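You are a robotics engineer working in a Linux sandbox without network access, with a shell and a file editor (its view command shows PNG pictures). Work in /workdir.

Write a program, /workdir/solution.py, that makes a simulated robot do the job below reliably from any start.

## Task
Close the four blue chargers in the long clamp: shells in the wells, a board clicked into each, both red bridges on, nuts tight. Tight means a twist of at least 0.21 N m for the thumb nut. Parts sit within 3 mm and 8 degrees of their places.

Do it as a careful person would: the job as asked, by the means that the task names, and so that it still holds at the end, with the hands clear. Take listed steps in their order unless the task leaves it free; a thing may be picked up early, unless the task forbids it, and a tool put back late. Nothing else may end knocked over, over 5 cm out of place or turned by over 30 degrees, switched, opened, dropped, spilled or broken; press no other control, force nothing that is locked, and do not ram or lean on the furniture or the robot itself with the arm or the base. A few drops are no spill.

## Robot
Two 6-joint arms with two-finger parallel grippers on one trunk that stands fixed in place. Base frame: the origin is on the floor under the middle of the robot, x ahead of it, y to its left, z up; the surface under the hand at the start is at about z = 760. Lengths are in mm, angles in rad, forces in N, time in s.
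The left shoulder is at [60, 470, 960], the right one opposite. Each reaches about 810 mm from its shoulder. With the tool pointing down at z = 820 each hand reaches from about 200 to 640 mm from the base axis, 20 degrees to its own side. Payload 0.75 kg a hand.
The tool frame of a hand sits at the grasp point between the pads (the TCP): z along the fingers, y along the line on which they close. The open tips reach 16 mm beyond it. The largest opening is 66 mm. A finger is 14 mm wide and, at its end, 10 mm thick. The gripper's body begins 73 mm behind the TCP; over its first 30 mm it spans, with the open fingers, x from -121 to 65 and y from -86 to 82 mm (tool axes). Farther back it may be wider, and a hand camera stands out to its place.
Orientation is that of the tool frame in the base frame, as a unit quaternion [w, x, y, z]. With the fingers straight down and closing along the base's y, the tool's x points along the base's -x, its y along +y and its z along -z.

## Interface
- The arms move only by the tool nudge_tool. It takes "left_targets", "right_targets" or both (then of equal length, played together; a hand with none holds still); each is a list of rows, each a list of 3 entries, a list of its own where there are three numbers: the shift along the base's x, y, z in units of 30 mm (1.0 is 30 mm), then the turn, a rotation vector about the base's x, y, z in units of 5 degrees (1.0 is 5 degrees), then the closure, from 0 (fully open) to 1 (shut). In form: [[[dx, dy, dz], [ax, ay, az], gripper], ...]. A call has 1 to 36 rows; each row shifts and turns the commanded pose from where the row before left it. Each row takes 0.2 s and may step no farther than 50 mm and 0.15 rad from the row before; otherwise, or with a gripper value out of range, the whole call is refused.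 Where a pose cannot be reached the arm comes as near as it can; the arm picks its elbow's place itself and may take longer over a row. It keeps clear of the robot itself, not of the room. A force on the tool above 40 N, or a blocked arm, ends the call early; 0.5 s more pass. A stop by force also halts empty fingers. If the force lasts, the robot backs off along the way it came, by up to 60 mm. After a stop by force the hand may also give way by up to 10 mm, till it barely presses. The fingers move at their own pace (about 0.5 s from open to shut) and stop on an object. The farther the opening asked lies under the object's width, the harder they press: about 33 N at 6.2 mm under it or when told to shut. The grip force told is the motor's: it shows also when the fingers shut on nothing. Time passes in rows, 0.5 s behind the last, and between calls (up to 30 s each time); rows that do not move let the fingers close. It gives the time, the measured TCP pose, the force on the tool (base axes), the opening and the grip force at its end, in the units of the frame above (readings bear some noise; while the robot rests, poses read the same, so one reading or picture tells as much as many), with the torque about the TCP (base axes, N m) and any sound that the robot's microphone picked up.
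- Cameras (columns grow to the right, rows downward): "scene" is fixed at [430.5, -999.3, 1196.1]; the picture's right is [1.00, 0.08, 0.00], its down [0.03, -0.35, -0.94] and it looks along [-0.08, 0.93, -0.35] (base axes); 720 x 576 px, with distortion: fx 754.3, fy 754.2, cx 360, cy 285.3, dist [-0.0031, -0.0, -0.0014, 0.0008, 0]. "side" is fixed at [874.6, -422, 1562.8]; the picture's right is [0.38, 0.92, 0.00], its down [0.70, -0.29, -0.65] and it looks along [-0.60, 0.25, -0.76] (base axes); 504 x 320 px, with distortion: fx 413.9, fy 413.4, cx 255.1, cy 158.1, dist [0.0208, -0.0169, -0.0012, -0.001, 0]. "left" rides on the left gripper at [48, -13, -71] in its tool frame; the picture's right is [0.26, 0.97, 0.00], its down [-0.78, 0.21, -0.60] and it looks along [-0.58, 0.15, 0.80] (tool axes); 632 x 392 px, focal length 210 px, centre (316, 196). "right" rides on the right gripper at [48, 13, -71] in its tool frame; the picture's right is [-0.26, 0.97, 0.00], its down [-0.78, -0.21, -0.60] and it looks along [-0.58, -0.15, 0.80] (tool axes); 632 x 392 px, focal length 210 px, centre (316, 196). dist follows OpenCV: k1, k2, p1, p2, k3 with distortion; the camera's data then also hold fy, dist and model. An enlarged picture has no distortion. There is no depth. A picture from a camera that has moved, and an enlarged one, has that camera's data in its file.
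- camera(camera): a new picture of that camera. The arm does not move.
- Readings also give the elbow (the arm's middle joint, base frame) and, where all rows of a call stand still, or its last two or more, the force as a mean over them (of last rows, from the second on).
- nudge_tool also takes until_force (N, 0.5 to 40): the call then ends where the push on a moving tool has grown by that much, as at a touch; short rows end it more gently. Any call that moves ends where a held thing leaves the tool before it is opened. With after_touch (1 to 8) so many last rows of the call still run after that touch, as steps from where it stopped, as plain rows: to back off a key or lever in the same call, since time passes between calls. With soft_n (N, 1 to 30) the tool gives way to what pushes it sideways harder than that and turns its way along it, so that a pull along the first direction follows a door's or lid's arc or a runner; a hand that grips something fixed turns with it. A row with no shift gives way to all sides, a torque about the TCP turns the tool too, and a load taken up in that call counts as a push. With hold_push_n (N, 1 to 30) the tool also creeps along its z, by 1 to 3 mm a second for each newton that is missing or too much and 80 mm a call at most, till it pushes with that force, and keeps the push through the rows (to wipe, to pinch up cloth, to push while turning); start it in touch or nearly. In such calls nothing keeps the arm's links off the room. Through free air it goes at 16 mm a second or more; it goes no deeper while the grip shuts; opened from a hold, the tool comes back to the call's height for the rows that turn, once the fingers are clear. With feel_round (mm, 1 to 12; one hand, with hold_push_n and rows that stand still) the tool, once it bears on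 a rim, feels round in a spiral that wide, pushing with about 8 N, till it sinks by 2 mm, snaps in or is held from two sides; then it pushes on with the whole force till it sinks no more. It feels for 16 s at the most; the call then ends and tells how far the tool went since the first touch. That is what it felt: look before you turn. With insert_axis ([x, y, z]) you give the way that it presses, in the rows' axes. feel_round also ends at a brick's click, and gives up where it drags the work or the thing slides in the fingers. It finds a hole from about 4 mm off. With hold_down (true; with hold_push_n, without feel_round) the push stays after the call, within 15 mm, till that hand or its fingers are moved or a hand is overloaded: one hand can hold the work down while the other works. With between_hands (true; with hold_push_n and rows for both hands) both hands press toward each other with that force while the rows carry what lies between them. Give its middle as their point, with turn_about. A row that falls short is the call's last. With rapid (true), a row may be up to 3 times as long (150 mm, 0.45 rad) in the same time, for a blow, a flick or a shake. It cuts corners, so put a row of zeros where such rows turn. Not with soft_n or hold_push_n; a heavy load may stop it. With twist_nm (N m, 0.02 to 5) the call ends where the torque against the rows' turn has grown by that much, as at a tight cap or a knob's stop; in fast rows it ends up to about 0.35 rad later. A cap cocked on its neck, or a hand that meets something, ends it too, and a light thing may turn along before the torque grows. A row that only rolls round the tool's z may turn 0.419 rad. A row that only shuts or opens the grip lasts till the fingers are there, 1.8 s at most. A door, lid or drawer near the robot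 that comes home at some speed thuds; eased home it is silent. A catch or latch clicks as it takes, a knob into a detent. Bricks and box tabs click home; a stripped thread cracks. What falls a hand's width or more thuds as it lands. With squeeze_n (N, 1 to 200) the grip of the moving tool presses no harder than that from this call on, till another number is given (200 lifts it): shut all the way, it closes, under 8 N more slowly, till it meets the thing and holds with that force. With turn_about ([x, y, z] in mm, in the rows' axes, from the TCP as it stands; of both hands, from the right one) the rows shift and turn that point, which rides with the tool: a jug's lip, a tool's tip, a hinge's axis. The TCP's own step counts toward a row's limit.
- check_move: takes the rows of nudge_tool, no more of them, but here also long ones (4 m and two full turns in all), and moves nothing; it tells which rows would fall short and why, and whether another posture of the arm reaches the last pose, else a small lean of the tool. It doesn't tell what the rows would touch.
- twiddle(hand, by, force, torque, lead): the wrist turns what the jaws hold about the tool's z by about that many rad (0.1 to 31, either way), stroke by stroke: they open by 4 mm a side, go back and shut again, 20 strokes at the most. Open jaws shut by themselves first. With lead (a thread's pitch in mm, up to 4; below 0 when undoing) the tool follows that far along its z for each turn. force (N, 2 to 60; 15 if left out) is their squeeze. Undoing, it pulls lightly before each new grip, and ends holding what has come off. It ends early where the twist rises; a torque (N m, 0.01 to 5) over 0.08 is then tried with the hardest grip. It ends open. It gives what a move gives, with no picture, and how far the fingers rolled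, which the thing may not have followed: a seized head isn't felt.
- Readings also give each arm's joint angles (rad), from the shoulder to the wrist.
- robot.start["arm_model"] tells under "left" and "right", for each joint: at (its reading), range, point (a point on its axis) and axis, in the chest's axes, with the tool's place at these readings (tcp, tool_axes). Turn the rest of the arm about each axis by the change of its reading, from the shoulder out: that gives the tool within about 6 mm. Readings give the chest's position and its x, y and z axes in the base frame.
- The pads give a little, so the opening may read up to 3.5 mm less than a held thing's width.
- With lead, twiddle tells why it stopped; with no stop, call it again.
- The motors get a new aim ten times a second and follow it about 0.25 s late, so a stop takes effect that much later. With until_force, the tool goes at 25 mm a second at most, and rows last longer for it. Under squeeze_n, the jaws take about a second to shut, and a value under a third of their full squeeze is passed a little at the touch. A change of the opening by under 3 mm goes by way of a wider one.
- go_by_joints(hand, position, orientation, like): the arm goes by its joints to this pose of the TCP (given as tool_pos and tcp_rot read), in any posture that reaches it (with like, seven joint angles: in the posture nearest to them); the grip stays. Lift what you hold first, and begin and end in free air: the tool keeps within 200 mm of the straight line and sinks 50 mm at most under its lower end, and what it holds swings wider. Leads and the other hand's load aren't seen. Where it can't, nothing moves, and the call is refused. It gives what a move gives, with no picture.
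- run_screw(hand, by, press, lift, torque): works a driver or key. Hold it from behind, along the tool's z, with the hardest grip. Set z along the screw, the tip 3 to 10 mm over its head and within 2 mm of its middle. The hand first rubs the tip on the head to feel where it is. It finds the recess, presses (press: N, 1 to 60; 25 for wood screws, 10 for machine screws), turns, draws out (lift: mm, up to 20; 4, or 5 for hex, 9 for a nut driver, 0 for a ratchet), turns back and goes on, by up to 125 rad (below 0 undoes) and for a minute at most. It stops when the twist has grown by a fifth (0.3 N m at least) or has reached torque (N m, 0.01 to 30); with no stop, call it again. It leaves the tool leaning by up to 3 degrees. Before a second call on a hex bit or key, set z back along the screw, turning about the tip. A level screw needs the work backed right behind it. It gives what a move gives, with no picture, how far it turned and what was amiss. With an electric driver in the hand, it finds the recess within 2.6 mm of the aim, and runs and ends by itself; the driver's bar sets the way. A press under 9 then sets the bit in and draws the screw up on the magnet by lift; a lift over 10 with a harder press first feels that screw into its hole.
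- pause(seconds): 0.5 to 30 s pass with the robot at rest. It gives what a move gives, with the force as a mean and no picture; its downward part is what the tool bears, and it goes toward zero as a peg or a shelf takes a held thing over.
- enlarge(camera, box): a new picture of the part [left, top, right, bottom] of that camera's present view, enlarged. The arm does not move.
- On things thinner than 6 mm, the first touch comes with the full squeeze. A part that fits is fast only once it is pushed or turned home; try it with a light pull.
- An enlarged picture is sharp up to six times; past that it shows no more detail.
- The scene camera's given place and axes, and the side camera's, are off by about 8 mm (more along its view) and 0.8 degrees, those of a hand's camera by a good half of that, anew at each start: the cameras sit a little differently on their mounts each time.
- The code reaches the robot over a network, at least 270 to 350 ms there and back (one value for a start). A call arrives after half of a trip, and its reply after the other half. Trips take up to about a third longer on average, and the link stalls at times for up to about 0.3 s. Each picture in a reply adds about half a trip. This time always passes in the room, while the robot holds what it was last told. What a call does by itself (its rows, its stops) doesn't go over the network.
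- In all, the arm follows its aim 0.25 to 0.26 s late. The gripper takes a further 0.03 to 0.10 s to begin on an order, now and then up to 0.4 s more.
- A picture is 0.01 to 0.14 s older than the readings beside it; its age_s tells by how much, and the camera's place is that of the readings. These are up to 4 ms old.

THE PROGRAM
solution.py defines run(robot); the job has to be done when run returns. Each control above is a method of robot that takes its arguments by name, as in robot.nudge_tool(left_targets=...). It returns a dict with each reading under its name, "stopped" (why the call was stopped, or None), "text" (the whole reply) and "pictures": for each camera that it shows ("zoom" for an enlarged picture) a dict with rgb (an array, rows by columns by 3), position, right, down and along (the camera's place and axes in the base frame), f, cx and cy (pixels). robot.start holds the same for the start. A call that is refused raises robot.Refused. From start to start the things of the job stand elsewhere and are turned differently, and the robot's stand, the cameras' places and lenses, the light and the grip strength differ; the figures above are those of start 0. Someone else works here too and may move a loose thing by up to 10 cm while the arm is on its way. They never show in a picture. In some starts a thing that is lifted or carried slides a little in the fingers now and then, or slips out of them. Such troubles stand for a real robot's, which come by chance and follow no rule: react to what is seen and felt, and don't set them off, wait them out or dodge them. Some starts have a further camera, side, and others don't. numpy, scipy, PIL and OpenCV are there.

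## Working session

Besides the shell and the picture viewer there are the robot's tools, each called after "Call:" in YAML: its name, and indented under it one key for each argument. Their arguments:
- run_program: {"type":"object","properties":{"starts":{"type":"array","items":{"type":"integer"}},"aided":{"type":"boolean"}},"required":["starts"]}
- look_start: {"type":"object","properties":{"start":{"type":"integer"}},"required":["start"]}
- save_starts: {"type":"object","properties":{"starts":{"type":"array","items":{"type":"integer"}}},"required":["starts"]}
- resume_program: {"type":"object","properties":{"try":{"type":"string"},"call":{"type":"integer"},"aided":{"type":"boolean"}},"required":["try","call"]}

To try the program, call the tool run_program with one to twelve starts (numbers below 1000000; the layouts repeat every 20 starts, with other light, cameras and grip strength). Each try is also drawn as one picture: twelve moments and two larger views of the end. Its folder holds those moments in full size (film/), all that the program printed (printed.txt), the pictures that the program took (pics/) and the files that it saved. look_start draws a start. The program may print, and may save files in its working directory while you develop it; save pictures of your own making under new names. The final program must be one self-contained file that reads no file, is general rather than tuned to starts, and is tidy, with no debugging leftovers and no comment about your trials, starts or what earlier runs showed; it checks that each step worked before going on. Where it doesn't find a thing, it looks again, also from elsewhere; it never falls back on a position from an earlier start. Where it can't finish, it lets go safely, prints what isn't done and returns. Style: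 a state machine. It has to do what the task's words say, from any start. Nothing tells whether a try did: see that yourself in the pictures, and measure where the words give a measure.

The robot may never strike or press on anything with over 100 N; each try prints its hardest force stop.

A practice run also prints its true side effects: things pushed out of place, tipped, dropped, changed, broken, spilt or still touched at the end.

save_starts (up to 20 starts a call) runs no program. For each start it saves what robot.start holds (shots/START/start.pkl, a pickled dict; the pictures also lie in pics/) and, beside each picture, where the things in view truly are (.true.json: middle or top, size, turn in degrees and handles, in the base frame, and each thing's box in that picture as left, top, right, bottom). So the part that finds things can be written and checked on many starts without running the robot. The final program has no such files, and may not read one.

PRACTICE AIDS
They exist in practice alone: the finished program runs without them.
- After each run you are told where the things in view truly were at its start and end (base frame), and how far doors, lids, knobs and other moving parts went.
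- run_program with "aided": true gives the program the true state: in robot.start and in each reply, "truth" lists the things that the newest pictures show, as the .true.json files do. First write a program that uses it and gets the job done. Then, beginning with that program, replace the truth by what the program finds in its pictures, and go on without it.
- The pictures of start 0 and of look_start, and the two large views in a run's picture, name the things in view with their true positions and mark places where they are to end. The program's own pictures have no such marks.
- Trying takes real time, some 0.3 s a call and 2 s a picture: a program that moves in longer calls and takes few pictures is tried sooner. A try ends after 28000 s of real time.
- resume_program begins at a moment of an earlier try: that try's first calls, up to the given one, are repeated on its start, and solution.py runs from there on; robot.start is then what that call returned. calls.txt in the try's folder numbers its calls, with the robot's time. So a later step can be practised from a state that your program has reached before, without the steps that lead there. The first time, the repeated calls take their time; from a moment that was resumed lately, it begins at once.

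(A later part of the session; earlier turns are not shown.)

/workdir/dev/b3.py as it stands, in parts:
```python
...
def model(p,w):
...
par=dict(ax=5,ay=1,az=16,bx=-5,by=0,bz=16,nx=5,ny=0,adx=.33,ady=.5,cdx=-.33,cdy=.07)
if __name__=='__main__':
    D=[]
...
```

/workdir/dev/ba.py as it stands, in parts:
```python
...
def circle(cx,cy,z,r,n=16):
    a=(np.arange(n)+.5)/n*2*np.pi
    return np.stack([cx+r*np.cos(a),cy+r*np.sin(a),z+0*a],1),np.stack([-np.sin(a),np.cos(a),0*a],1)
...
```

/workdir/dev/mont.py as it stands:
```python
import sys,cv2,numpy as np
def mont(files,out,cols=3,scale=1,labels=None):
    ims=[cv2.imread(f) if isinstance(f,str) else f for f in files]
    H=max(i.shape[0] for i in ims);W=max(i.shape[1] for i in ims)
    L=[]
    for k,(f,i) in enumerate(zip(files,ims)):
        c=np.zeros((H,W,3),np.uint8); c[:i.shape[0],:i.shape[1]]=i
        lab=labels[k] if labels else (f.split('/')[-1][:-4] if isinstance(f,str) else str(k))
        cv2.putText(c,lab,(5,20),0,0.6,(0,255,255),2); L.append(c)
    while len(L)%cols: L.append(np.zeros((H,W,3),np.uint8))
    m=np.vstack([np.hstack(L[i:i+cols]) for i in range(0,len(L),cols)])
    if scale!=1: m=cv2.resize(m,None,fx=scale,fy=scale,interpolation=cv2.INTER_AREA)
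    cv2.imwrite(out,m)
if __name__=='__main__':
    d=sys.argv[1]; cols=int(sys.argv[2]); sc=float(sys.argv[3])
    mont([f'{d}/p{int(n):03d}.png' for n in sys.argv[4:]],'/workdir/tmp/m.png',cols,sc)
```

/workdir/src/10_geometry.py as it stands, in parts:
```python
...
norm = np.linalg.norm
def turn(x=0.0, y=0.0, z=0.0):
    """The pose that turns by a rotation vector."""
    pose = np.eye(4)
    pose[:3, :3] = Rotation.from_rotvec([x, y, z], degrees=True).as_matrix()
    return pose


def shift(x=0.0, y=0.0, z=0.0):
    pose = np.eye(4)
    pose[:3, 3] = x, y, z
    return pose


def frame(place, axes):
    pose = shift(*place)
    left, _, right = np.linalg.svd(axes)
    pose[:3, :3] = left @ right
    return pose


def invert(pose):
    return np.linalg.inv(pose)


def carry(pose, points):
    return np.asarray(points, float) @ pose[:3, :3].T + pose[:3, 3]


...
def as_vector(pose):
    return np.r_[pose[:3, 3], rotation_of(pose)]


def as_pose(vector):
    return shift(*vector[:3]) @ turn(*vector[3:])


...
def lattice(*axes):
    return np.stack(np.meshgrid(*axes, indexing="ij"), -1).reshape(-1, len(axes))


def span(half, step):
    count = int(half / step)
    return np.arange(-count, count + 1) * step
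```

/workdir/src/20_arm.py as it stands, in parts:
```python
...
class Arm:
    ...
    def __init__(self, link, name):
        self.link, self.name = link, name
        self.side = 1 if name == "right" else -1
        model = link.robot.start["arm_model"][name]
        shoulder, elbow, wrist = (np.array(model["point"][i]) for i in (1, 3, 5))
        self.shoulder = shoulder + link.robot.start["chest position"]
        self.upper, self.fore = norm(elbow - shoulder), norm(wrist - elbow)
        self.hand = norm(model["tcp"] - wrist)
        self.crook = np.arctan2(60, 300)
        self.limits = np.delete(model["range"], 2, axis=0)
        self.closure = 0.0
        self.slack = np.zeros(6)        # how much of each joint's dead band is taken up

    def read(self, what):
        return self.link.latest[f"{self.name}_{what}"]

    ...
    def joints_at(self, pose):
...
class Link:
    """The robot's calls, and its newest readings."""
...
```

```bash
cd /workdir && cat > src/30_pictures.py <<'E'
# ------------------------------------------------------------------ pictures and outlines
# An outline is an array with one row for each sample of an edge: its point, its tangent,
# the colour weights that rise toward the inside (on the tangent's left, seen from the
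# camera), and 1 where the edge may as well fall.

RED, GREEN, BLUE, GREY = np.eye(3)[0], np.eye(3)[1], np.eye(3)[2], np.ones(3) / 3


def outline(points, tangents, colour, either=False):
    count = len(points)
    return np.c_[points, tangents, np.tile(colour, (count, 1)), np.full(count, float(either))]


def line(start, end, count, colour, either=False):
    start, way = np.array(start, float), np.subtract(end, start)
    along = (np.arange(count)[:, None] + 1.0) / (count + 1)
    return outline(start + way * along, np.tile(way / norm(way), (count, 1)), colour, either)


def rectangle(half, z, spacing, colour, either=False):
    corners = [np.array([sx * half[0], sy * half[1], z]) for sx, sy in ((-1, -1), (1, -1), (1, 1), (-1, 1))]
    return np.vstack([line(a, b, max(int(norm(b - a) / spacing), 2), colour, either)
                      for a, b in zip(corners, corners[1:] + corners[:1])])


def stadium(half, z, spacing, colour, either=False):
    """An oblong along y with round ends; with equal halves, a circle."""
    radius, straight = half[0], half[1] - half[0]
    count = int(np.pi * radius / spacing) + 1
    angle = (np.arange(count) + 0.5) / count * np.pi
    cos, sin = np.cos(angle), np.sin(angle)
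    end = outline(np.c_[radius * cos, straight + radius * sin, z + 0 * cos], np.c_[-sin, cos, 0 * cos], colour, either)
    if straight > 0:
        side = line((radius, -straight, z), (radius, straight, z), int(2 * straight / spacing), colour, either)
        end = np.vstack([side, end])
    return np.vstack([end, placed(turn(z=180), end)])


def flanks(half, low, high, eye, count, colour, either=False):
    """The two upright lines that bound a prism of stadium section, as seen from the eye."""
    rim = stadium(half, 0, 0.25, colour)[:, :2]
    ahead = -eye[:2] / norm(eye[:2])
    bearing = ((rim - eye[:2]) @ [-ahead[1], ahead[0]]) / np.maximum((rim - eye[:2]) @ ahead, 1e-3)
    left, right = rim[bearing.argmax()], rim[bearing.argmin()]
    return np.vstack([line((*left, high), (*left, low), count, colour, either),
                      line((*right, low), (*right, high), count, colour, either)])


def placed(pose, edges):
    return np.c_[carry(pose, edges[:, :3]), edges[:, 3:6] @ pose[:3, :3].T, edges[:, 6:]]


Block = namedtuple("Block", "pose half")


def block(pose, half, low, high):
    return Block(pose @ shift(z=(low + high) / 2), np.array([*half, (high - low) / 2]))


def in_sight(points, eye, blocks):
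    """Which points no block hides from the eye."""
    clear = np.ones(len(points), bool)
    for pose, half in blocks:
        back = invert(pose)
        start, way = carry(back, points), carry(back, eye) - carry(back, points) + 1e-9
        crossings = np.stack([(-half - start) / way, (half - start) / way])
        enter, leave = crossings.min(0).max(1), crossings.max(0).min(1)
        clear &= (enter > leave) | (leave < 0) | (enter > 1)
    return clear


def sample(image, pixels):
    pixels = np.asarray(pixels, np.float32)
    flat = pixels.reshape(len(pixels), -1, 2)
    values = cv2.remap(image, flat, None, cv2.INTER_LINEAR, borderMode=cv2.BORDER_REPLICATE)
    return values.reshape(pixels.shape[:-1] + image.shape[2:])


Fit = namedtuple("Fit", "pose support count information")


class Shot:
    """One picture, with the pose of its camera and the part of it that the fingers leave free."""

    def __init__(self, picture):
        axes = np.transpose([picture["right"], picture["down"], picture["along"]])
        self.pose = frame(picture["position"], axes)
        self.focal, self.centre = picture["f"], np.array([picture["cx"], picture["cy"]]) - 0.5
        self.rgb = picture["rgb"].astype(np.float32)
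        self.free = np.zeros(self.rgb.shape[:2], np.float32)
        self.free[3:-3, 3:-3] = 1

    @property
    def eye(self):
        return self.pose[:3, 3]

    def project(self, points):
        ahead = carry(invert(self.pose), points)
        depth = ahead[..., 2:]
        return np.where(depth > 5, ahead[..., :2] / np.maximum(depth, 5) * self.focal + self.centre, -1e4)

    def sees(self, points):
        return sample(self.free, self.project(points)) > 0.9

    def cover(self, corners, margin=3):
        """Marks the convex body with these corners as hiding what lies behind it."""
        hull = cv2.convexHull(self.project(corners).round().astype(np.int32))
        cv2.fillConvexPoly(self.free, hull, 0)
        cv2.polylines(self.free, [hull], True, 0, int(2 * margin * self.focal / 210) + 1)

    def traces(self, edges):
        """Pixels of the samples, and the unit steps across them toward the inside."""
        pixels = self.project(edges[:, :3])
        along = self.project(edges[:, :3] + 0.05 * edges[:, 3:6]) - pixels
        along /= norm(along, axis=1, keepdims=True) + 1e-12
        return pixels, along @ [[0, -1], [1, 0]]

    def rise(self, edges, pixels, across, width):
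        """How steeply each edge's colour rises at these pixels, given as (edge, candidate, 2)."""
        step = across[:, None] * width
        change = sample(self.rgb, pixels + step) - sample(self.rgb, pixels - step)
        rise = (change * edges[:, None, 6:9]).sum(2)
        return np.where(edges[:, 9:] > 0, abs(rise), rise)

    def measure(self, edges, reach):
        """Where the picture's edges lie within reach of the samples, and how far each is trusted."""
        pixels, across = self.traces(edges)
        offsets = span(reach + 1, 0.5)
        probes = pixels[:, None] + offsets[:, None] * across[:, None]
        sideways = (across @ [[0, 1], [-1, 0]])[:, None]
        rise = sum(self.rise(edges, probes + k * sideways, across, 0.75) for k in (-1, 0, 1)) / 3
        before, here, after = rise[:, :-2], rise[:, 1:-1], rise[:, 2:]
        merit = np.where((here >= before) & (here > after), here * np.exp(-0.5 * (offsets[1:-1] / reach) ** 2), -1)
        best = np.arange(len(edges)), merit.argmax(1)
        bend = np.minimum(before[best] - 2 * here[best] + after[best], -1e-6)
        offset = offsets[1:-1][best[1]] + 0.25 * np.clip((before[best] - after[best]) / bend, -1, 1)
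        trust = np.where(merit[best] > 3, np.minimum(here[best] / 15, 1), 0)
        return pixels + offset[:, None] * across, across, trust

    def visible(self, model, pose, blocks):
        edges = placed(pose, model(carry(invert(pose), self.eye)))
        return edges[self.sees(edges[:, :3]) & in_sight(edges[:, :3], self.eye, blocks)]

    def search(self, model, pose, moves, blocks=(), width=1.5):
        """Of the poses move @ pose, the one whose outline lies best on the picture's edges."""
        edges = self.visible(model, pose, blocks)
        if len(edges) < 8:
            return pose
        edges = edges[::len(edges) // 150 + 1]
        pixels = self.project(np.einsum("mij,nj->nmi", moves[:, :3, :3], edges[:, :3]) + moves[:, :3, 3])
        rise = self.rise(edges, pixels, self.traces(edges)[1], width) * sample(self.free, pixels)
        return moves[np.clip(rise, -10, 30).sum(0).argmax()] @ pose

    def fit(self, model, pose, pivot, spread, blocks=(), reaches=(4, 3, 2), expected=None):
        """Fits a pose to the edges, as a shift and turn of the expected one in the pivot's frame."""
        expected = pose if expected is None else expected
        prior = np.diag(1 / np.square(spread, dtype=float))
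        support, edges, information = 0.0, [], np.zeros((6, 6))
        for reach in reaches:
            edges = self.visible(model, pose, blocks)
            if len(edges) < 6:
                return Fit(pose, 0.0, 0, information)
            found, across, trust = self.measure(edges, reach)
            points = carry(invert(pose), edges[:, :3])
            for _ in range(4):
                ahead = carry(invert(self.pose) @ pose, points)
                miss = ((self.project(carry(pose, points)) - found) * across).sum(1)
                slope = np.c_[across, -(across * ahead[:, :2]).sum(1) / ahead[:, 2]] * self.focal / ahead[:, 2:]
                slope = slope @ (invert(self.pose) @ pivot)[:3, :3]
                slope = np.c_[slope, np.radians(np.cross(carry(invert(pivot) @ pose, points), slope))]
                weight = trust / (1 + (miss / (0.25 * reach)) ** 2)
                information = slope.T @ (slope * weight[:, None])
                strayed = as_vector(invert(pivot) @ pose @ invert(expected) @ pivot)
                step = np.linalg.solve(information + prior, slope.T @ (weight * miss) + prior @ strayed)
                pose = pivot @ as_pose(-step) @ invert(pivot) @ pose
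            support = float(np.mean(trust * (abs(miss) < 1.0)))
        return Fit(pose, support, len(edges), information)


def moves_about(pivot, *axes):
    """All combinations of these shifts along x, y, z and turns about them, in the pivot's frame."""
    steps = lattice(*axes)
    moves = np.tile(np.eye(4), (len(steps), 1, 1))
    moves[:, :3, 3] = steps[:, :3]
    moves[:, :3, :3] = Rotation.from_rotvec(steps[:, 3:], degrees=True).as_matrix()
    return pivot @ moves @ invert(pivot)


E
cat > dev/lib.py <<'E'
import glob,pickle,sys,os
sys.path.insert(0,'/workdir/dev')
from mont import mont
exec(''.join(open(f).read() for f in sorted(glob.glob('/workdir/src/*.py'))))
np.set_printoptions(precision=2,suppress=True,linewidth=200)
def load(run):
    """picture number -> (picture dict with rgb, camera name, latest readings)"""
    run=run if run.startswith('/') else '/workdir/runs/'+run
    log=pickle.load(open(f'{run}/log.pkl','rb')); out={}; last=None
    if isinstance(log[0],dict):
        for e in log:
            if 'file' in e:
                p=dict(e['pic']); p['rgb']=cv2.imread(f"{run}/{e['file']}")[:,:,::-1]; out[int(e['file'][1:-4])]=(p,e.get('cam','right'),e['r'])
        return out
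    for name,k,r in log:
        if 'right_tool_pos' in r: last=r
        for c,p in r['pictures'].items():
            p=dict(p); p['rgb']=cv2.imread(f"{run}/{p['file']}")[:,:,::-1]; p['truth']=r.get('truth')
            out[int(p['file'][1:-4])]=(p,k.get('camera',c),last)
    return out
def toolpose(r,h):
    w,x,y,z=r[h+'_tcp_rot']; return frame(r[h+'_tool_pos'],Rotation.from_quat([x,y,z,w]).as_matrix())
def draw(shot,sets,k=1,box=None,mask=False):
    im=np.ascontiguousarray(np.clip(shot.rgb,0,255).astype(np.uint8)[:,:,::-1])
    if mask: im[shot.free==0,0]=120
    x0=y0=0
    if box is not None:
        x0,y0,x1,y1=[int(v) for v in box]; x0=max(x0,0); y0=max(y0,0); im=im[y0:y1,x0:x1]
    im=cv2.resize(im,None,fx=k,fy=k,interpolation=cv2.INTER_CUBIC)
    for e,col in zip(sets,[(255,0,255),(0,255,255),(0,255,0),(0,128,255)]*9):
        for u in (shot.project(e[:,:3])-[x0,y0]+.5)*k-.5:
            if abs(u).max()<5000: cv2.circle(im,tuple((u*16).round().astype(int)),16,col,-1,cv2.LINE_AA,4)
    return im
def truth(layout):
    th={}
    for f in glob.glob(f'/workdir/shots/{layout%20}/pics/*.true.json'):
        import json
        for t in json.load(open(f))['things']: th[(t['name'],tuple(t['centre']))]=t
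    return list(th.values())
E
python3 - <<'E'
import pickle
G,par=pickle.load(open('/workdir/tmp/Cs2.pkl','rb')); print({k:round(float(v),2) for k,v in par.items()})
E
python3 dev/mont.py runs/003_start12 3 1 31 37 39 40 9 51 52 53 54
```

```text
{'tx': 52.95, 'ty': 125.43, 'bx': 418.0, 'by': 0.05, 'bz': 810.59, 'bhx': 7.95, 'bhy': 18.36, 'sz': 822.18, 'shx': 8.26, 'shy': 17.61, 'cz': 795.55, 'chx': 30.23, 'chy': 134.94, 'w1': 29.07, 'w2': 100.91, 'whx': 12.45, 'why': 21.07, 'ca': 0.06, 'cx': 460.17, 'cy': -329.89}
```

View /workdir/tmp/m.png

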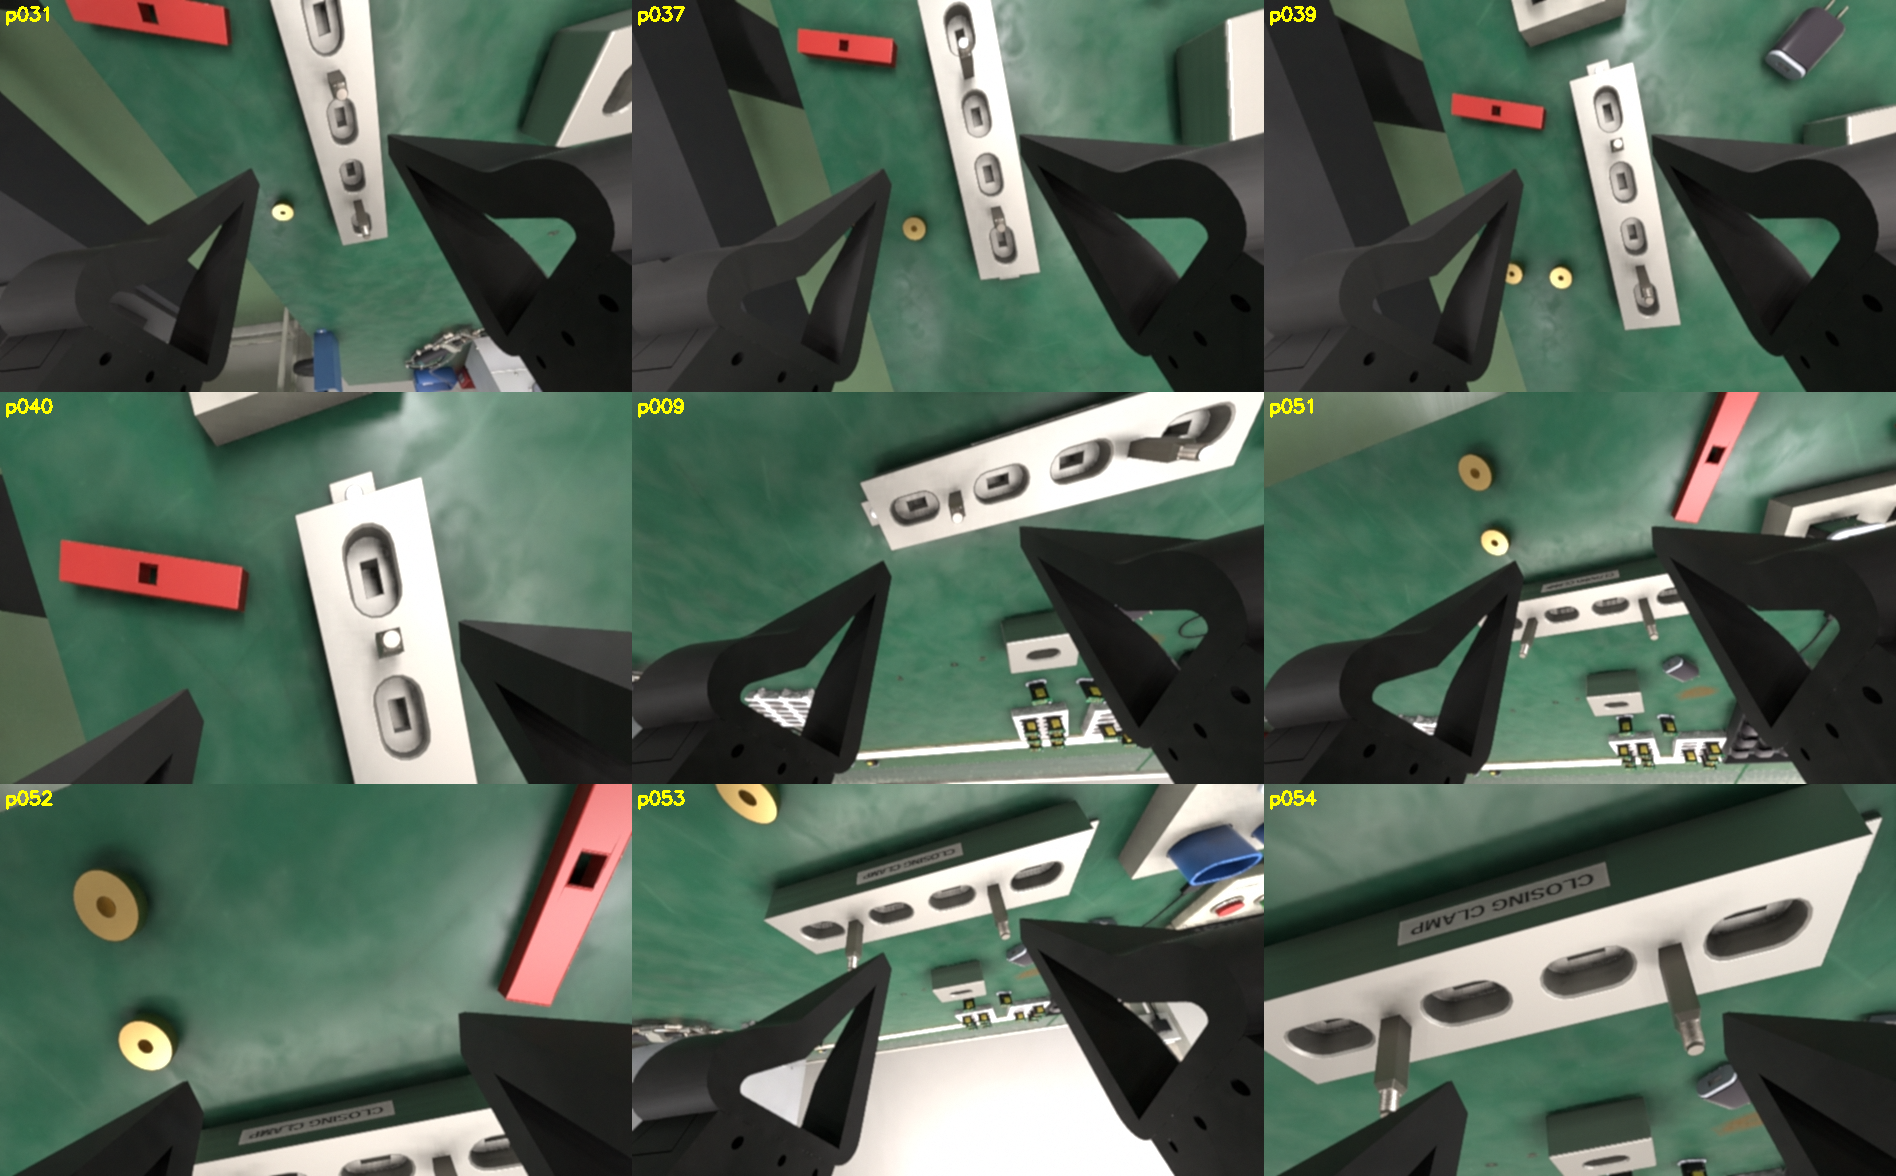

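```bash
cd /workdir && cat > dev/t1.py <<'E'
from lib import *
def mount(h):
    s=1 if h=='right' else -1
    return frame((48,12.72*s,-71),np.transpose([[-.256*s,.9667,0],[-.7752,-.2053*s,-.5974],[-.577,-.153*s,.802]]))
for st in range(20,30):
    P=load(f'006_start{st}')
    for k in (6,7,9,5,12):
        p,h,r=P[k]; s=Shot(p)
        print(st,k,as_vector(invert(mount(h))@invert(toolpose(r,h))@s.pose), as_vector(invert(toolpose(r,h))@s.pose)[:3])
    if st>22: break
E
python3 dev/t1.py
```

```text
20 6 [ 0.16 -0.11  0.49  0.03  0.08  0.03] [ 47.77  12.83 -70.54]
20 7 [-0.21 -0.44  0.57 -0.02  0.05 -0.06] [ 48.07  12.52 -70.28]
20 9 [-0.17 -0.14  0.53 -0.01  0.14 -0.07] [ 47.85  12.5  -70.49]
20 5 [-0.19  0.49 -0.33 -0.    0.04 -0.01] [ 47.76 -12.86 -71.56]
20 12 [-0.55 -0.13 -0.82 -0.06  0.12 -0.05] [ 48.43 -13.4  -71.58]
21 6 [ 0.07 -0.17  0.49  0.09 -0.01 -0.04] [ 47.83  12.75 -70.5 ]
21 7 [ 0.47  0.39  0.36  0.04  0.03 -0.03] [ 47.37  13.04 -70.94]
21 9 [-0.23 -0.09  0.47  0.08  0.11  0.04] [ 47.86  12.45 -70.57]
21 5 [-0.2   0.81 -0.38  0.13  0.11  0.05] [ 47.54 -12.81 -71.79]
21 12 [-0.14  0.28 -0.95  0.14  0.03 -0.05] [ 48.29 -12.94 -71.93]
22 6 [-0.49 -0.63  0.11  0.01  0.01 -0.01] [ 48.55  12.36 -70.54]
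22 7 [-0.33 -0.41  0.42  0.11  0.08  0.07] [ 48.16  12.42 -70.42]
22 9 [-0.28 -0.48  0.67  0.04  0.09  0.09] [ 48.06  12.45 -70.18]
22 5 [ 0.61  0.22 -0.89 -0.02  0.    0.06] [ 48.5  -12.22 -71.84]
22 12 [-0.2   0.   -0.91  0.11 -0.02  0.03] [ 48.47 -13.05 -71.73]
23 6 [-0.26 -0.79  0.22  0.04 -0.07  0.04] [ 48.55  12.59 -70.35]
23 7 [-0.21 -0.61  0.57 -0.02 -0.01  0.11] [ 48.2   12.56 -70.18]
23 9 [-0.38 -0.72  0.67  0.07  0.02  0.09] [ 48.27  12.4  -70.03]
23 5 [-0.1   0.43 -1.    0.07 -0.01  0.12] [ 48.22 -12.88 -72.05]
23 12 [ 0.02 -0.2  -1.01  0.02 -0.07  0.12] [ 48.75 -12.9  -71.69]
```

```bash
cd /workdir && python3 dev/mont.py runs/003_start12 3 1 13 14 16 18 20 22 24 26 44; python3 - <<'E'
import sys; sys.path.insert(0,'dev')
from lib import *
print([ (t['foot_top_z'][0]) for s in range(20) for t in truth(s) if 'tray' in t['name']])
print([pickle.load(open(f'shots/{s}/start.pkl','rb'))['chest position'] for s in range(0,20,4)])
E
```

```text
[760.0, 760.0, 760.0, 760.0, 760.0, 760.0, 760.0, 760.0, 760.0, 760.0, 760.0, 760.0, 760.0, 760.0, 760.0, 760.0, 760.0, 760.0, 760.0, 760.0]
[[0.0, 0.0, 959.8], [0.1, -0.0, 959.9], [-0.0, -0.1, 959.9], [0.2, -0.1, 960.1], [0.1, -0.0, 959.9]]
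```

View /workdir/tmp/m.png

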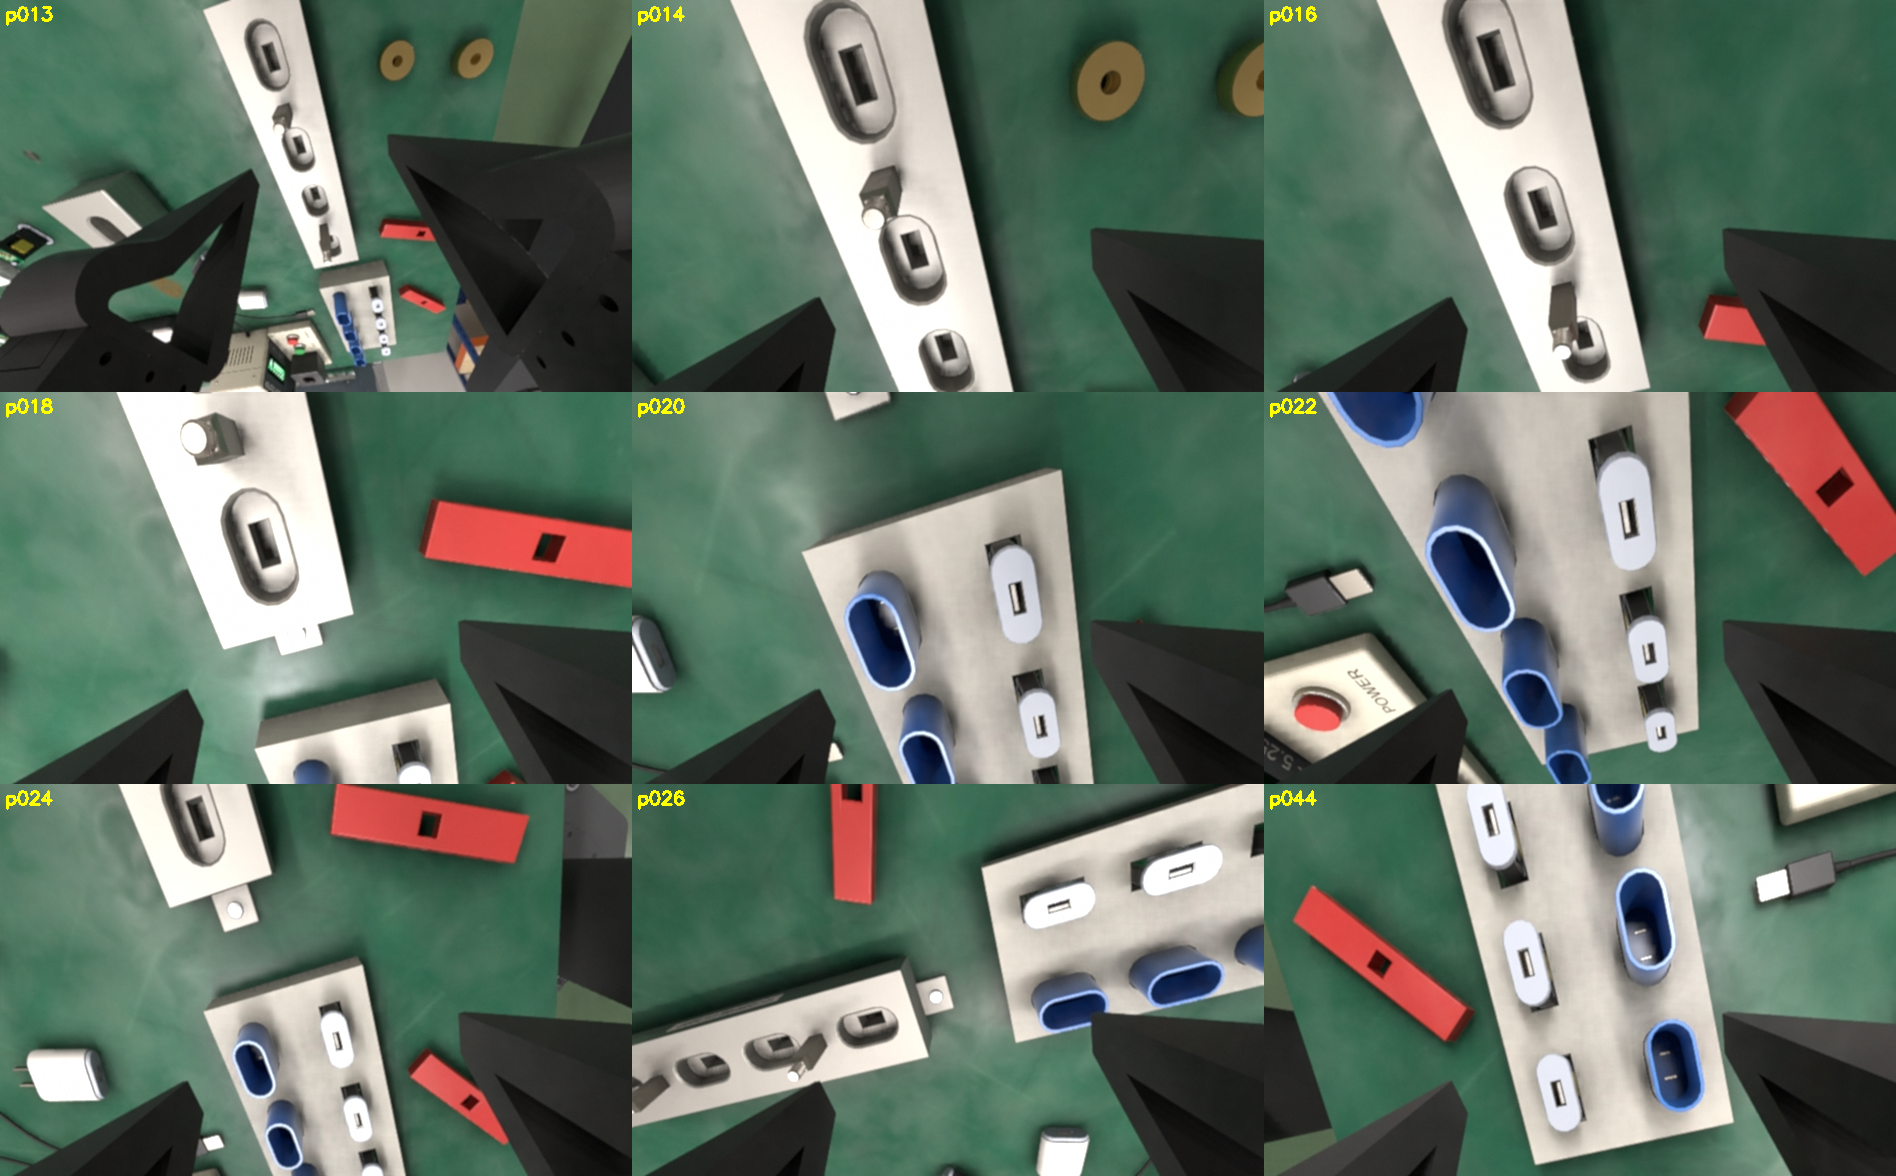

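```bash
cd /workdir && cat > src/40_shapes.py <<'E'
# ------------------------------------------------------------------ shapes
# Each thing has its origin in the middle of its top face and its length along y.
# A model gives the outline that is seen from an eye in the thing's own frame.

TABLE = 760.0
CLAMP_HALF, CLAMP_HEIGHT = (30.1, 135.0), 35.5
WELL_HALF, WELLS = (12.45, 21.05), (-101.0, -29.0, 29.0, 101.0)
POST_HALF, POSTS = 4.5, (-65.0, 65.0)
POST_HEIGHT, STUD_HEIGHT, STUD_RADIUS = 40.0, 55.0, 4.0
TRAY_HALF, TRAY_HEIGHT = (52.7, 125.2), 29.0
POCKETS, POCKET_ROW = (-90.0, -30.0, 30.0, 90.0), {"shell": 27.0, "board": -27.0}
SHELL_HALF, MOUTH_HALF = (10.0, 18.7), (8.3, 17.4)
CAP_HALF = (7.95, 18.2)
BRIDGE_HALF, BRIDGE_HEIGHT = (11.0, 54.0), 15.0
NUT_RADIUS, NUT_HEIGHT = 14.0, 16.0


def finger_model(opening):
    """The fingers' edges as a hand's own camera sees them, in the tool frame."""
    tip, heel, front = np.array([4.9, 0.08, 14.79]), np.array([-1.36, 0.08, 14.79]), np.array([8.0, 2.19, 15.76])
    edges = np.vstack([line(front, front + [6.18, 12.99, -30], 20, GREEN), line(heel, tip, 4, GREEN),
                       line(heel + [-16.38, 4.59, -45], heel, 20, GREEN)])
    edges[:, 1] += opening / 2
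    edges = np.vstack([edges, edges * [1, -1, 1, -1, 1, -1, 1, 1, 1, 1]])
    return lambda eye: edges


def finger_bodies(opening):
    body = np.array([[8, 0, 16], [8, 2.2, 16], [-1.4, 0, 15], [-1.4, 2.2, 15], [14, 15, -14], [24, 5, -42],
                     [24, 36, -42], [-34, 7, -75], [-34, 45, -75]]) + [0, opening / 2, 0]
    return body, body * [1, -1, 1]


CLAMP_TOP = rectangle(CLAMP_HALF, 0, 5, RED)
WELL = stadium(WELL_HALF, 0, 3.5, -RED)
TRAY_TOP = rectangle(TRAY_HALF, 0, 5, RED)
MOUTH = stadium(MOUTH_HALF, 0, 3, -BLUE)
CAP = stadium(CAP_HALF, 0, 3, BLUE)


def clamp_model(eye):
    return np.vstack([CLAMP_TOP] + [placed(shift(y=y), WELL) for y in WELLS])


def tray_model(eye):
    return np.vstack([TRAY_TOP] + [placed(shift(27, y, 33), MOUTH) for y in POCKETS] + [placed(shift(-27, y, 21.8), CAP) for y in POCKETS])


E
cat > src/50_hand.py <<'E'
# ------------------------------------------------------------------ a hand and its camera


class Hand(Arm):
    """An arm with the camera that rides on it."""

    def __init__(self, link, name):
        super().__init__(link, name)
        self.told_mount = invert(self.pose) @ Shot(link.robot.start["pictures"][name]).pose
        self.mount = self.told_mount

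    def develop(self, picture):
        shot = Shot(picture)
        shot.tool = shot.pose @ invert(self.told_mount)
        shot.pose = shot.tool @ self.mount
        shot.opening = self.opening
        for body in finger_bodies(shot.opening):
            shot.cover(carry(shot.tool, body))
        return shot

    def calibrate(self, pictures):
        """Finds how the camera truly sits on the hand, from the fingers in these pictures."""
        shot = Shot(pictures[0])
        shot.rgb = np.mean([60 * np.log(p["rgb"] + np.float32(10)) for p in pictures], axis=0)
        shot.pose = self.told_mount
        model = finger_model(self.opening)
        moves = moves_about(shot.pose, span(10, 1), span(10, 1), span(20, 2), [0], [0], [0])
        tool = shot.search(model, np.eye(4), moves)
        fit = shot.fit(model, tool, shot.pose, [3, 3, 6, 0.25, 0.25, 0.25], expected=np.eye(4))
        self.mount = invert(fit.pose) @ self.told_mount
        return fit


E
cat > src/60_survey.py <<'E'
# ------------------------------------------------------------------ finding things from afar

CELL = 2.0
PLAN_X, PLAN_Y = np.arange(150, 720, CELL), np.arange(-640, 480, CELL)


def plan_view(shot, height):
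    """The picture laid on a level plane, and where that plane is seen steeply enough."""
    points = lattice(PLAN_X, PLAN_Y, [TABLE + height]).reshape(len(PLAN_X), len(PLAN_Y), 3)
    pixels = shot.project(points)
    steep = norm(points[..., :2] - shot.eye[:2], axis=2) < 1.5 * (shot.eye[2] - TABLE - height)
    return sample(shot.rgb, pixels) + 1, (sample(shot.free, pixels) > 0.9) & steep


def stencil(half, margin, yaw):
    """Masks of a turned rectangle and of the margin round it."""
    steps = span(norm(half) + margin, CELL)
    local = carry(turn(z=-yaw), lattice(steps, steps, [0]))[:, :2].reshape(len(steps), len(steps), 2)
    beyond = (abs(local) - half).max(2)
    inside, around = beyond < 0, (beyond > 2) & (beyond < margin)
    return (inside / inside.sum()).astype(np.float32), (around / around.sum()).astype(np.float32)


def matches(evidence, half, height, yaws, count, margin=14):
    """The poses at which a rectangle best covers the evidence (1 for it, -1 against, 0 unseen)."""
    evidence = evidence.astype(np.float32)
    scores = []
    for yaw in yaws:
        inside, around = stencil(half, margin, yaw)
        scores.append(cv2.filter2D(evidence, -1, inside - around, borderType=cv2.BORDER_CONSTANT) / 2)
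    best, found = np.max(scores, axis=0), []
    for _ in range(count):
        i, j = np.unravel_index(best.argmax(), best.shape)
        yaw = yaws[np.argmax([score[i, j] for score in scores])]
        found.append((float(best[i, j]), shift(PLAN_X[i], PLAN_Y[j], TABLE + height) @ turn(z=yaw)))
        cv2.circle(best, (int(j), int(i)), int(max(half[0], 20) / CELL), -1, -1)
    return found


def paleness(rgb):
    red, green, blue = np.moveaxis(rgb, -1, 0)
    return np.clip(np.minimum((red / green - 0.78) / 0.1, (1.4 - red / green) / 0.1), -1, 1)


def blueness(rgb):
    red, green, blue = np.moveaxis(rgb, -1, 0)
    return np.clip((blue / green - 1.25) / 0.15, -1, 1)


def redness(rgb):
    red, green, blue = np.moveaxis(rgb, -1, 0)
    return np.clip((red / np.maximum(green, blue) - 1.35) / 0.25, -1, 1)


E
cat > dev/t2.py <<'E'
from lib import *
import time
class FakeRobot: pass
def hands(run):
    log=pickle.load(open(f'/workdir/runs/{run}/log.pkl','rb')); P=load(run)
    r=FakeRobot(); r.start=dict(log[0][2]); r.start['pictures']={c:p for k,(p,c,_) in P.items() if k<=len(log[0][2]['pictures'])}
    link=Link(r); return P,link,{h:Hand(link,h) for h in('left','right')}
if __name__=='__main__':
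  ims=[]; data={}
  for st in range(20,30):
    P,link,H=hands(f'006_start{st}'); n0=len(link.robot.start['pictures']); data[st]=[]
    for h in H:
        f=H[h].calibrate([p for k,(p,c,r) in P.items() if c==h][:4]); print(st,h,round(f.support,2),as_vector(invert(H[h].told_mount)@H[h].mount))
    for k,(p,h,r) in P.items():
        if h not in H: continue
        link.latest=r; s=H[h].develop(p); sets=[]; t0=time.time()
        for name,model,half,height in(('clamp',clamp_model,CLAMP_HALF,CLAMP_HEIGHT),('tray',tray_model,TRAY_HALF,TRAY_HEIGHT)):
            rgb,seen=plan_view(s,height); ev=paleness(rgb)
            if name=='tray': ev=np.maximum(ev,blueness(rgb))
            best=None
            for sc,pose in matches(ev*seen,half,height,np.arange(-30,31,5),3):
                if sc<.3: continue
                pose=s.search(model,pose,moves_about(pose,span(8,2),span(24,2),span(20,10),[0],[0],span(4,1.5)),width=2.5)
                f=s.fit(model,pose,pose,[20,20,15,3,3,5],reaches=(10,7,5,3,2))
                if best is None or f.support*f.count>best[1].support*best[1].count: best=(sc,f)
            if best and best[1].support>.6:
                sc,f=best; print('   ',k-n0,h,name,round(sc,2),round(f.support,2),f.count,as_vector(f.pose)); sets.append(placed(f.pose,model(None)))
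                data[st].append((k-n0,h,name,f,s.pose,s.tool,H[h].joints_at(s.tool)))
        if st in(21,): ims.append(draw(s,sets,mask=True))
  mont(ims,'/workdir/tmp/m.png',3); pickle.dump(data,open('/workdir/tmp/fits.pkl','wb'))
E
time python3 dev/t2.py | awk 'NR<=50'
```

```text
20 left 0.96 [ 3.63  2.19 -0.9  -0.04  0.02  0.07]
20 right 1.0 [-0.42 -3.33 -2.26  0.22 -0.09  0.12]
    1 left tray 0.55 0.99 121 [428.63 -99.56 821.25  -4.74   0.19   4.18]
    2 right clamp 0.47 0.98 214 [ 469.9  -370.7   799.99    0.23   -2.18    0.79]
    3 right clamp 0.63 0.98 260 [ 470.13 -375.9   795.11    0.09   -2.17    0.9 ]
    4 right tray 0.49 1.0 277 [438.53 -62.51 791.33   1.13  -1.92   3.52]
    7 left tray 0.38 0.99 157 [426.73 -94.51 809.77  -4.76   1.9    3.91]
21 left 1.0 [ 2.81 -1.35 -4.99 -0.02  0.06 -0.23]
21 right 1.0 [ 2.31 -1.82 -1.65  0.13 -0.08  0.29]
    -2 right clamp 0.53 0.99 165 [ 408.35 -235.19  796.26   -0.95    0.29   -0.16]
    -2 right tray 0.57 0.97 382 [340.77 109.58 789.5   -0.49   0.81  -8.2 ]
    -1 left clamp 0.52 0.84 201 [ 407.53 -231.13  794.73   -1.18    1.01    0.67]
    -1 left tray 0.62 1.0 382 [333.75 115.46 790.39  -0.86   1.12  -7.43]
    1 left tray 0.65 0.97 365 [337.21 111.69 793.68  -1.06   1.42  -7.29]
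    2 right clamp 0.52 0.96 257 [ 405.21 -232.38  794.83    0.37    0.77    0.22]
    4 right clamp 0.7 0.99 217 [ 408.43 -232.89  796.65   -0.82   -0.21    0.26]
    4 right tray 0.44 0.98 252 [339.98 112.03 791.46  -0.08   0.99  -8.01]
    5 right clamp 0.59 0.93 219 [ 408.05 -230.01  796.63    0.66    0.58    0.12]
    7 left tray 0.67 0.99 382 [337.45 112.78 793.95  -0.96   1.69  -7.51]
    8 left tray 0.55 1.0 261 [340.53 113.99 793.94  -0.81   1.64  -7.21]
22 left 0.96 [ 1.16  0.82  3.66  0.02  0.01 -0.4 ]
22 right 1.0 [ 0.87  3.15 -1.11 -0.04 -0.02  0.07]
    -1 left tray 0.43 0.92 297 [423.78  91.75 780.52  -1.51   3.87  -9.17]
    1 left tray 0.5 0.96 253 [422.98  87.07 793.14  -2.84   2.8   -8.66]
    3 right clamp 0.44 0.97 257 [ 469.33 -234.29  794.25   -0.83   -2.73    1.23]
    5 right clamp 0.44 0.94 260 [ 464.76 -227.82  797.24   -0.28   -3.14    1.74]
    7 left tray 0.5 1.0 316 [435.23  91.66 792.28  -3.46   2.6   -9.04]
    8 left tray 0.41 0.9 350 [437.7   88.32 798.13  -4.56   2.69  -7.49]
23 left 0.98 [ 0.28 -1.49 -6.75  0.04 -0.01  0.11]
23 right 0.98 [ 2.34  2.98  0.67  0.01 -0.04 -0.15]
    -2 right clamp 0.61 0.99 260 [ 399.08 -353.23  799.5     4.51    2.14   -3.12]
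    -1 left tray 0.66 0.98 355 [364.64 -79.59 789.28   0.23  -1.97 -12.35]
    1 left tray 0.61 0.9 281 [368.08 -73.36 787.55   0.93  -2.34 -12.66]
    2 right clamp 0.75 0.93 260 [ 382.71 -368.9   786.72    2.51    3.59   -4.07]
    2 right tray 0.54 0.98 373 [351.4  -60.71 801.81   3.06   3.95 -16.4 ]
    3 right clamp 0.52 0.98 163 [ 389.54 -358.12  793.26    2.78    1.43   -3.48]
    3 right tray 0.39 0.64 152 [ 367.72 -347.41  798.76    3.29    3.64   -3.46]
    4 right clamp 0.7 0.91 229 [ 379.36 -380.43  787.47    1.22    2.81   -3.3 ]
    4 right tray 0.75 1.0 346 [344.71 -69.69 799.04   1.64   4.33 -15.79]
    5 right clamp 0.5 0.91 181 [ 395.91 -374.56  795.68    2.76    3.25   -4.98]
    7 left tray 0.73 0.97 330 [365.97 -75.59 785.43   0.93  -1.81 -12.42]
24 left 0.99 [-2.46 -3.03 -2.71  0.   -0.08  0.25]
24 right 1.0 [-1.16  1.73 -5.99  0.04 -0.06  0.1 ]
    -2 right clamp 0.46 0.99 184 [ 469.67 -283.96  800.79    0.05   -1.89    1.05]
    -1 left tray 0.34 0.91 223 [450.49  55.07 790.19   0.75   0.38   2.76]
    1 left tray 0.53 0.98 199 [454.94  52.71 786.8    0.7    0.13   2.69]
    2 right clamp 0.53 0.98 194 [ 466.73 -286.75  798.41   -1.23   -1.66    0.47]
    3 right clamp 0.66 0.98 260 [ 464.02 -287.35  795.11   -1.39   -1.61    0.34]
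    5 right clamp 0.54 0.96 200 [ 463.33 -284.06  794.99   -0.88   -1.24    1.17]
    7 left clamp 0.38 0.68 175 [429.81  42.05 772.64   6.33  -1.59   3.04]
real	8m16.501s
user	7m24.719s
sys	0m21.050s
```

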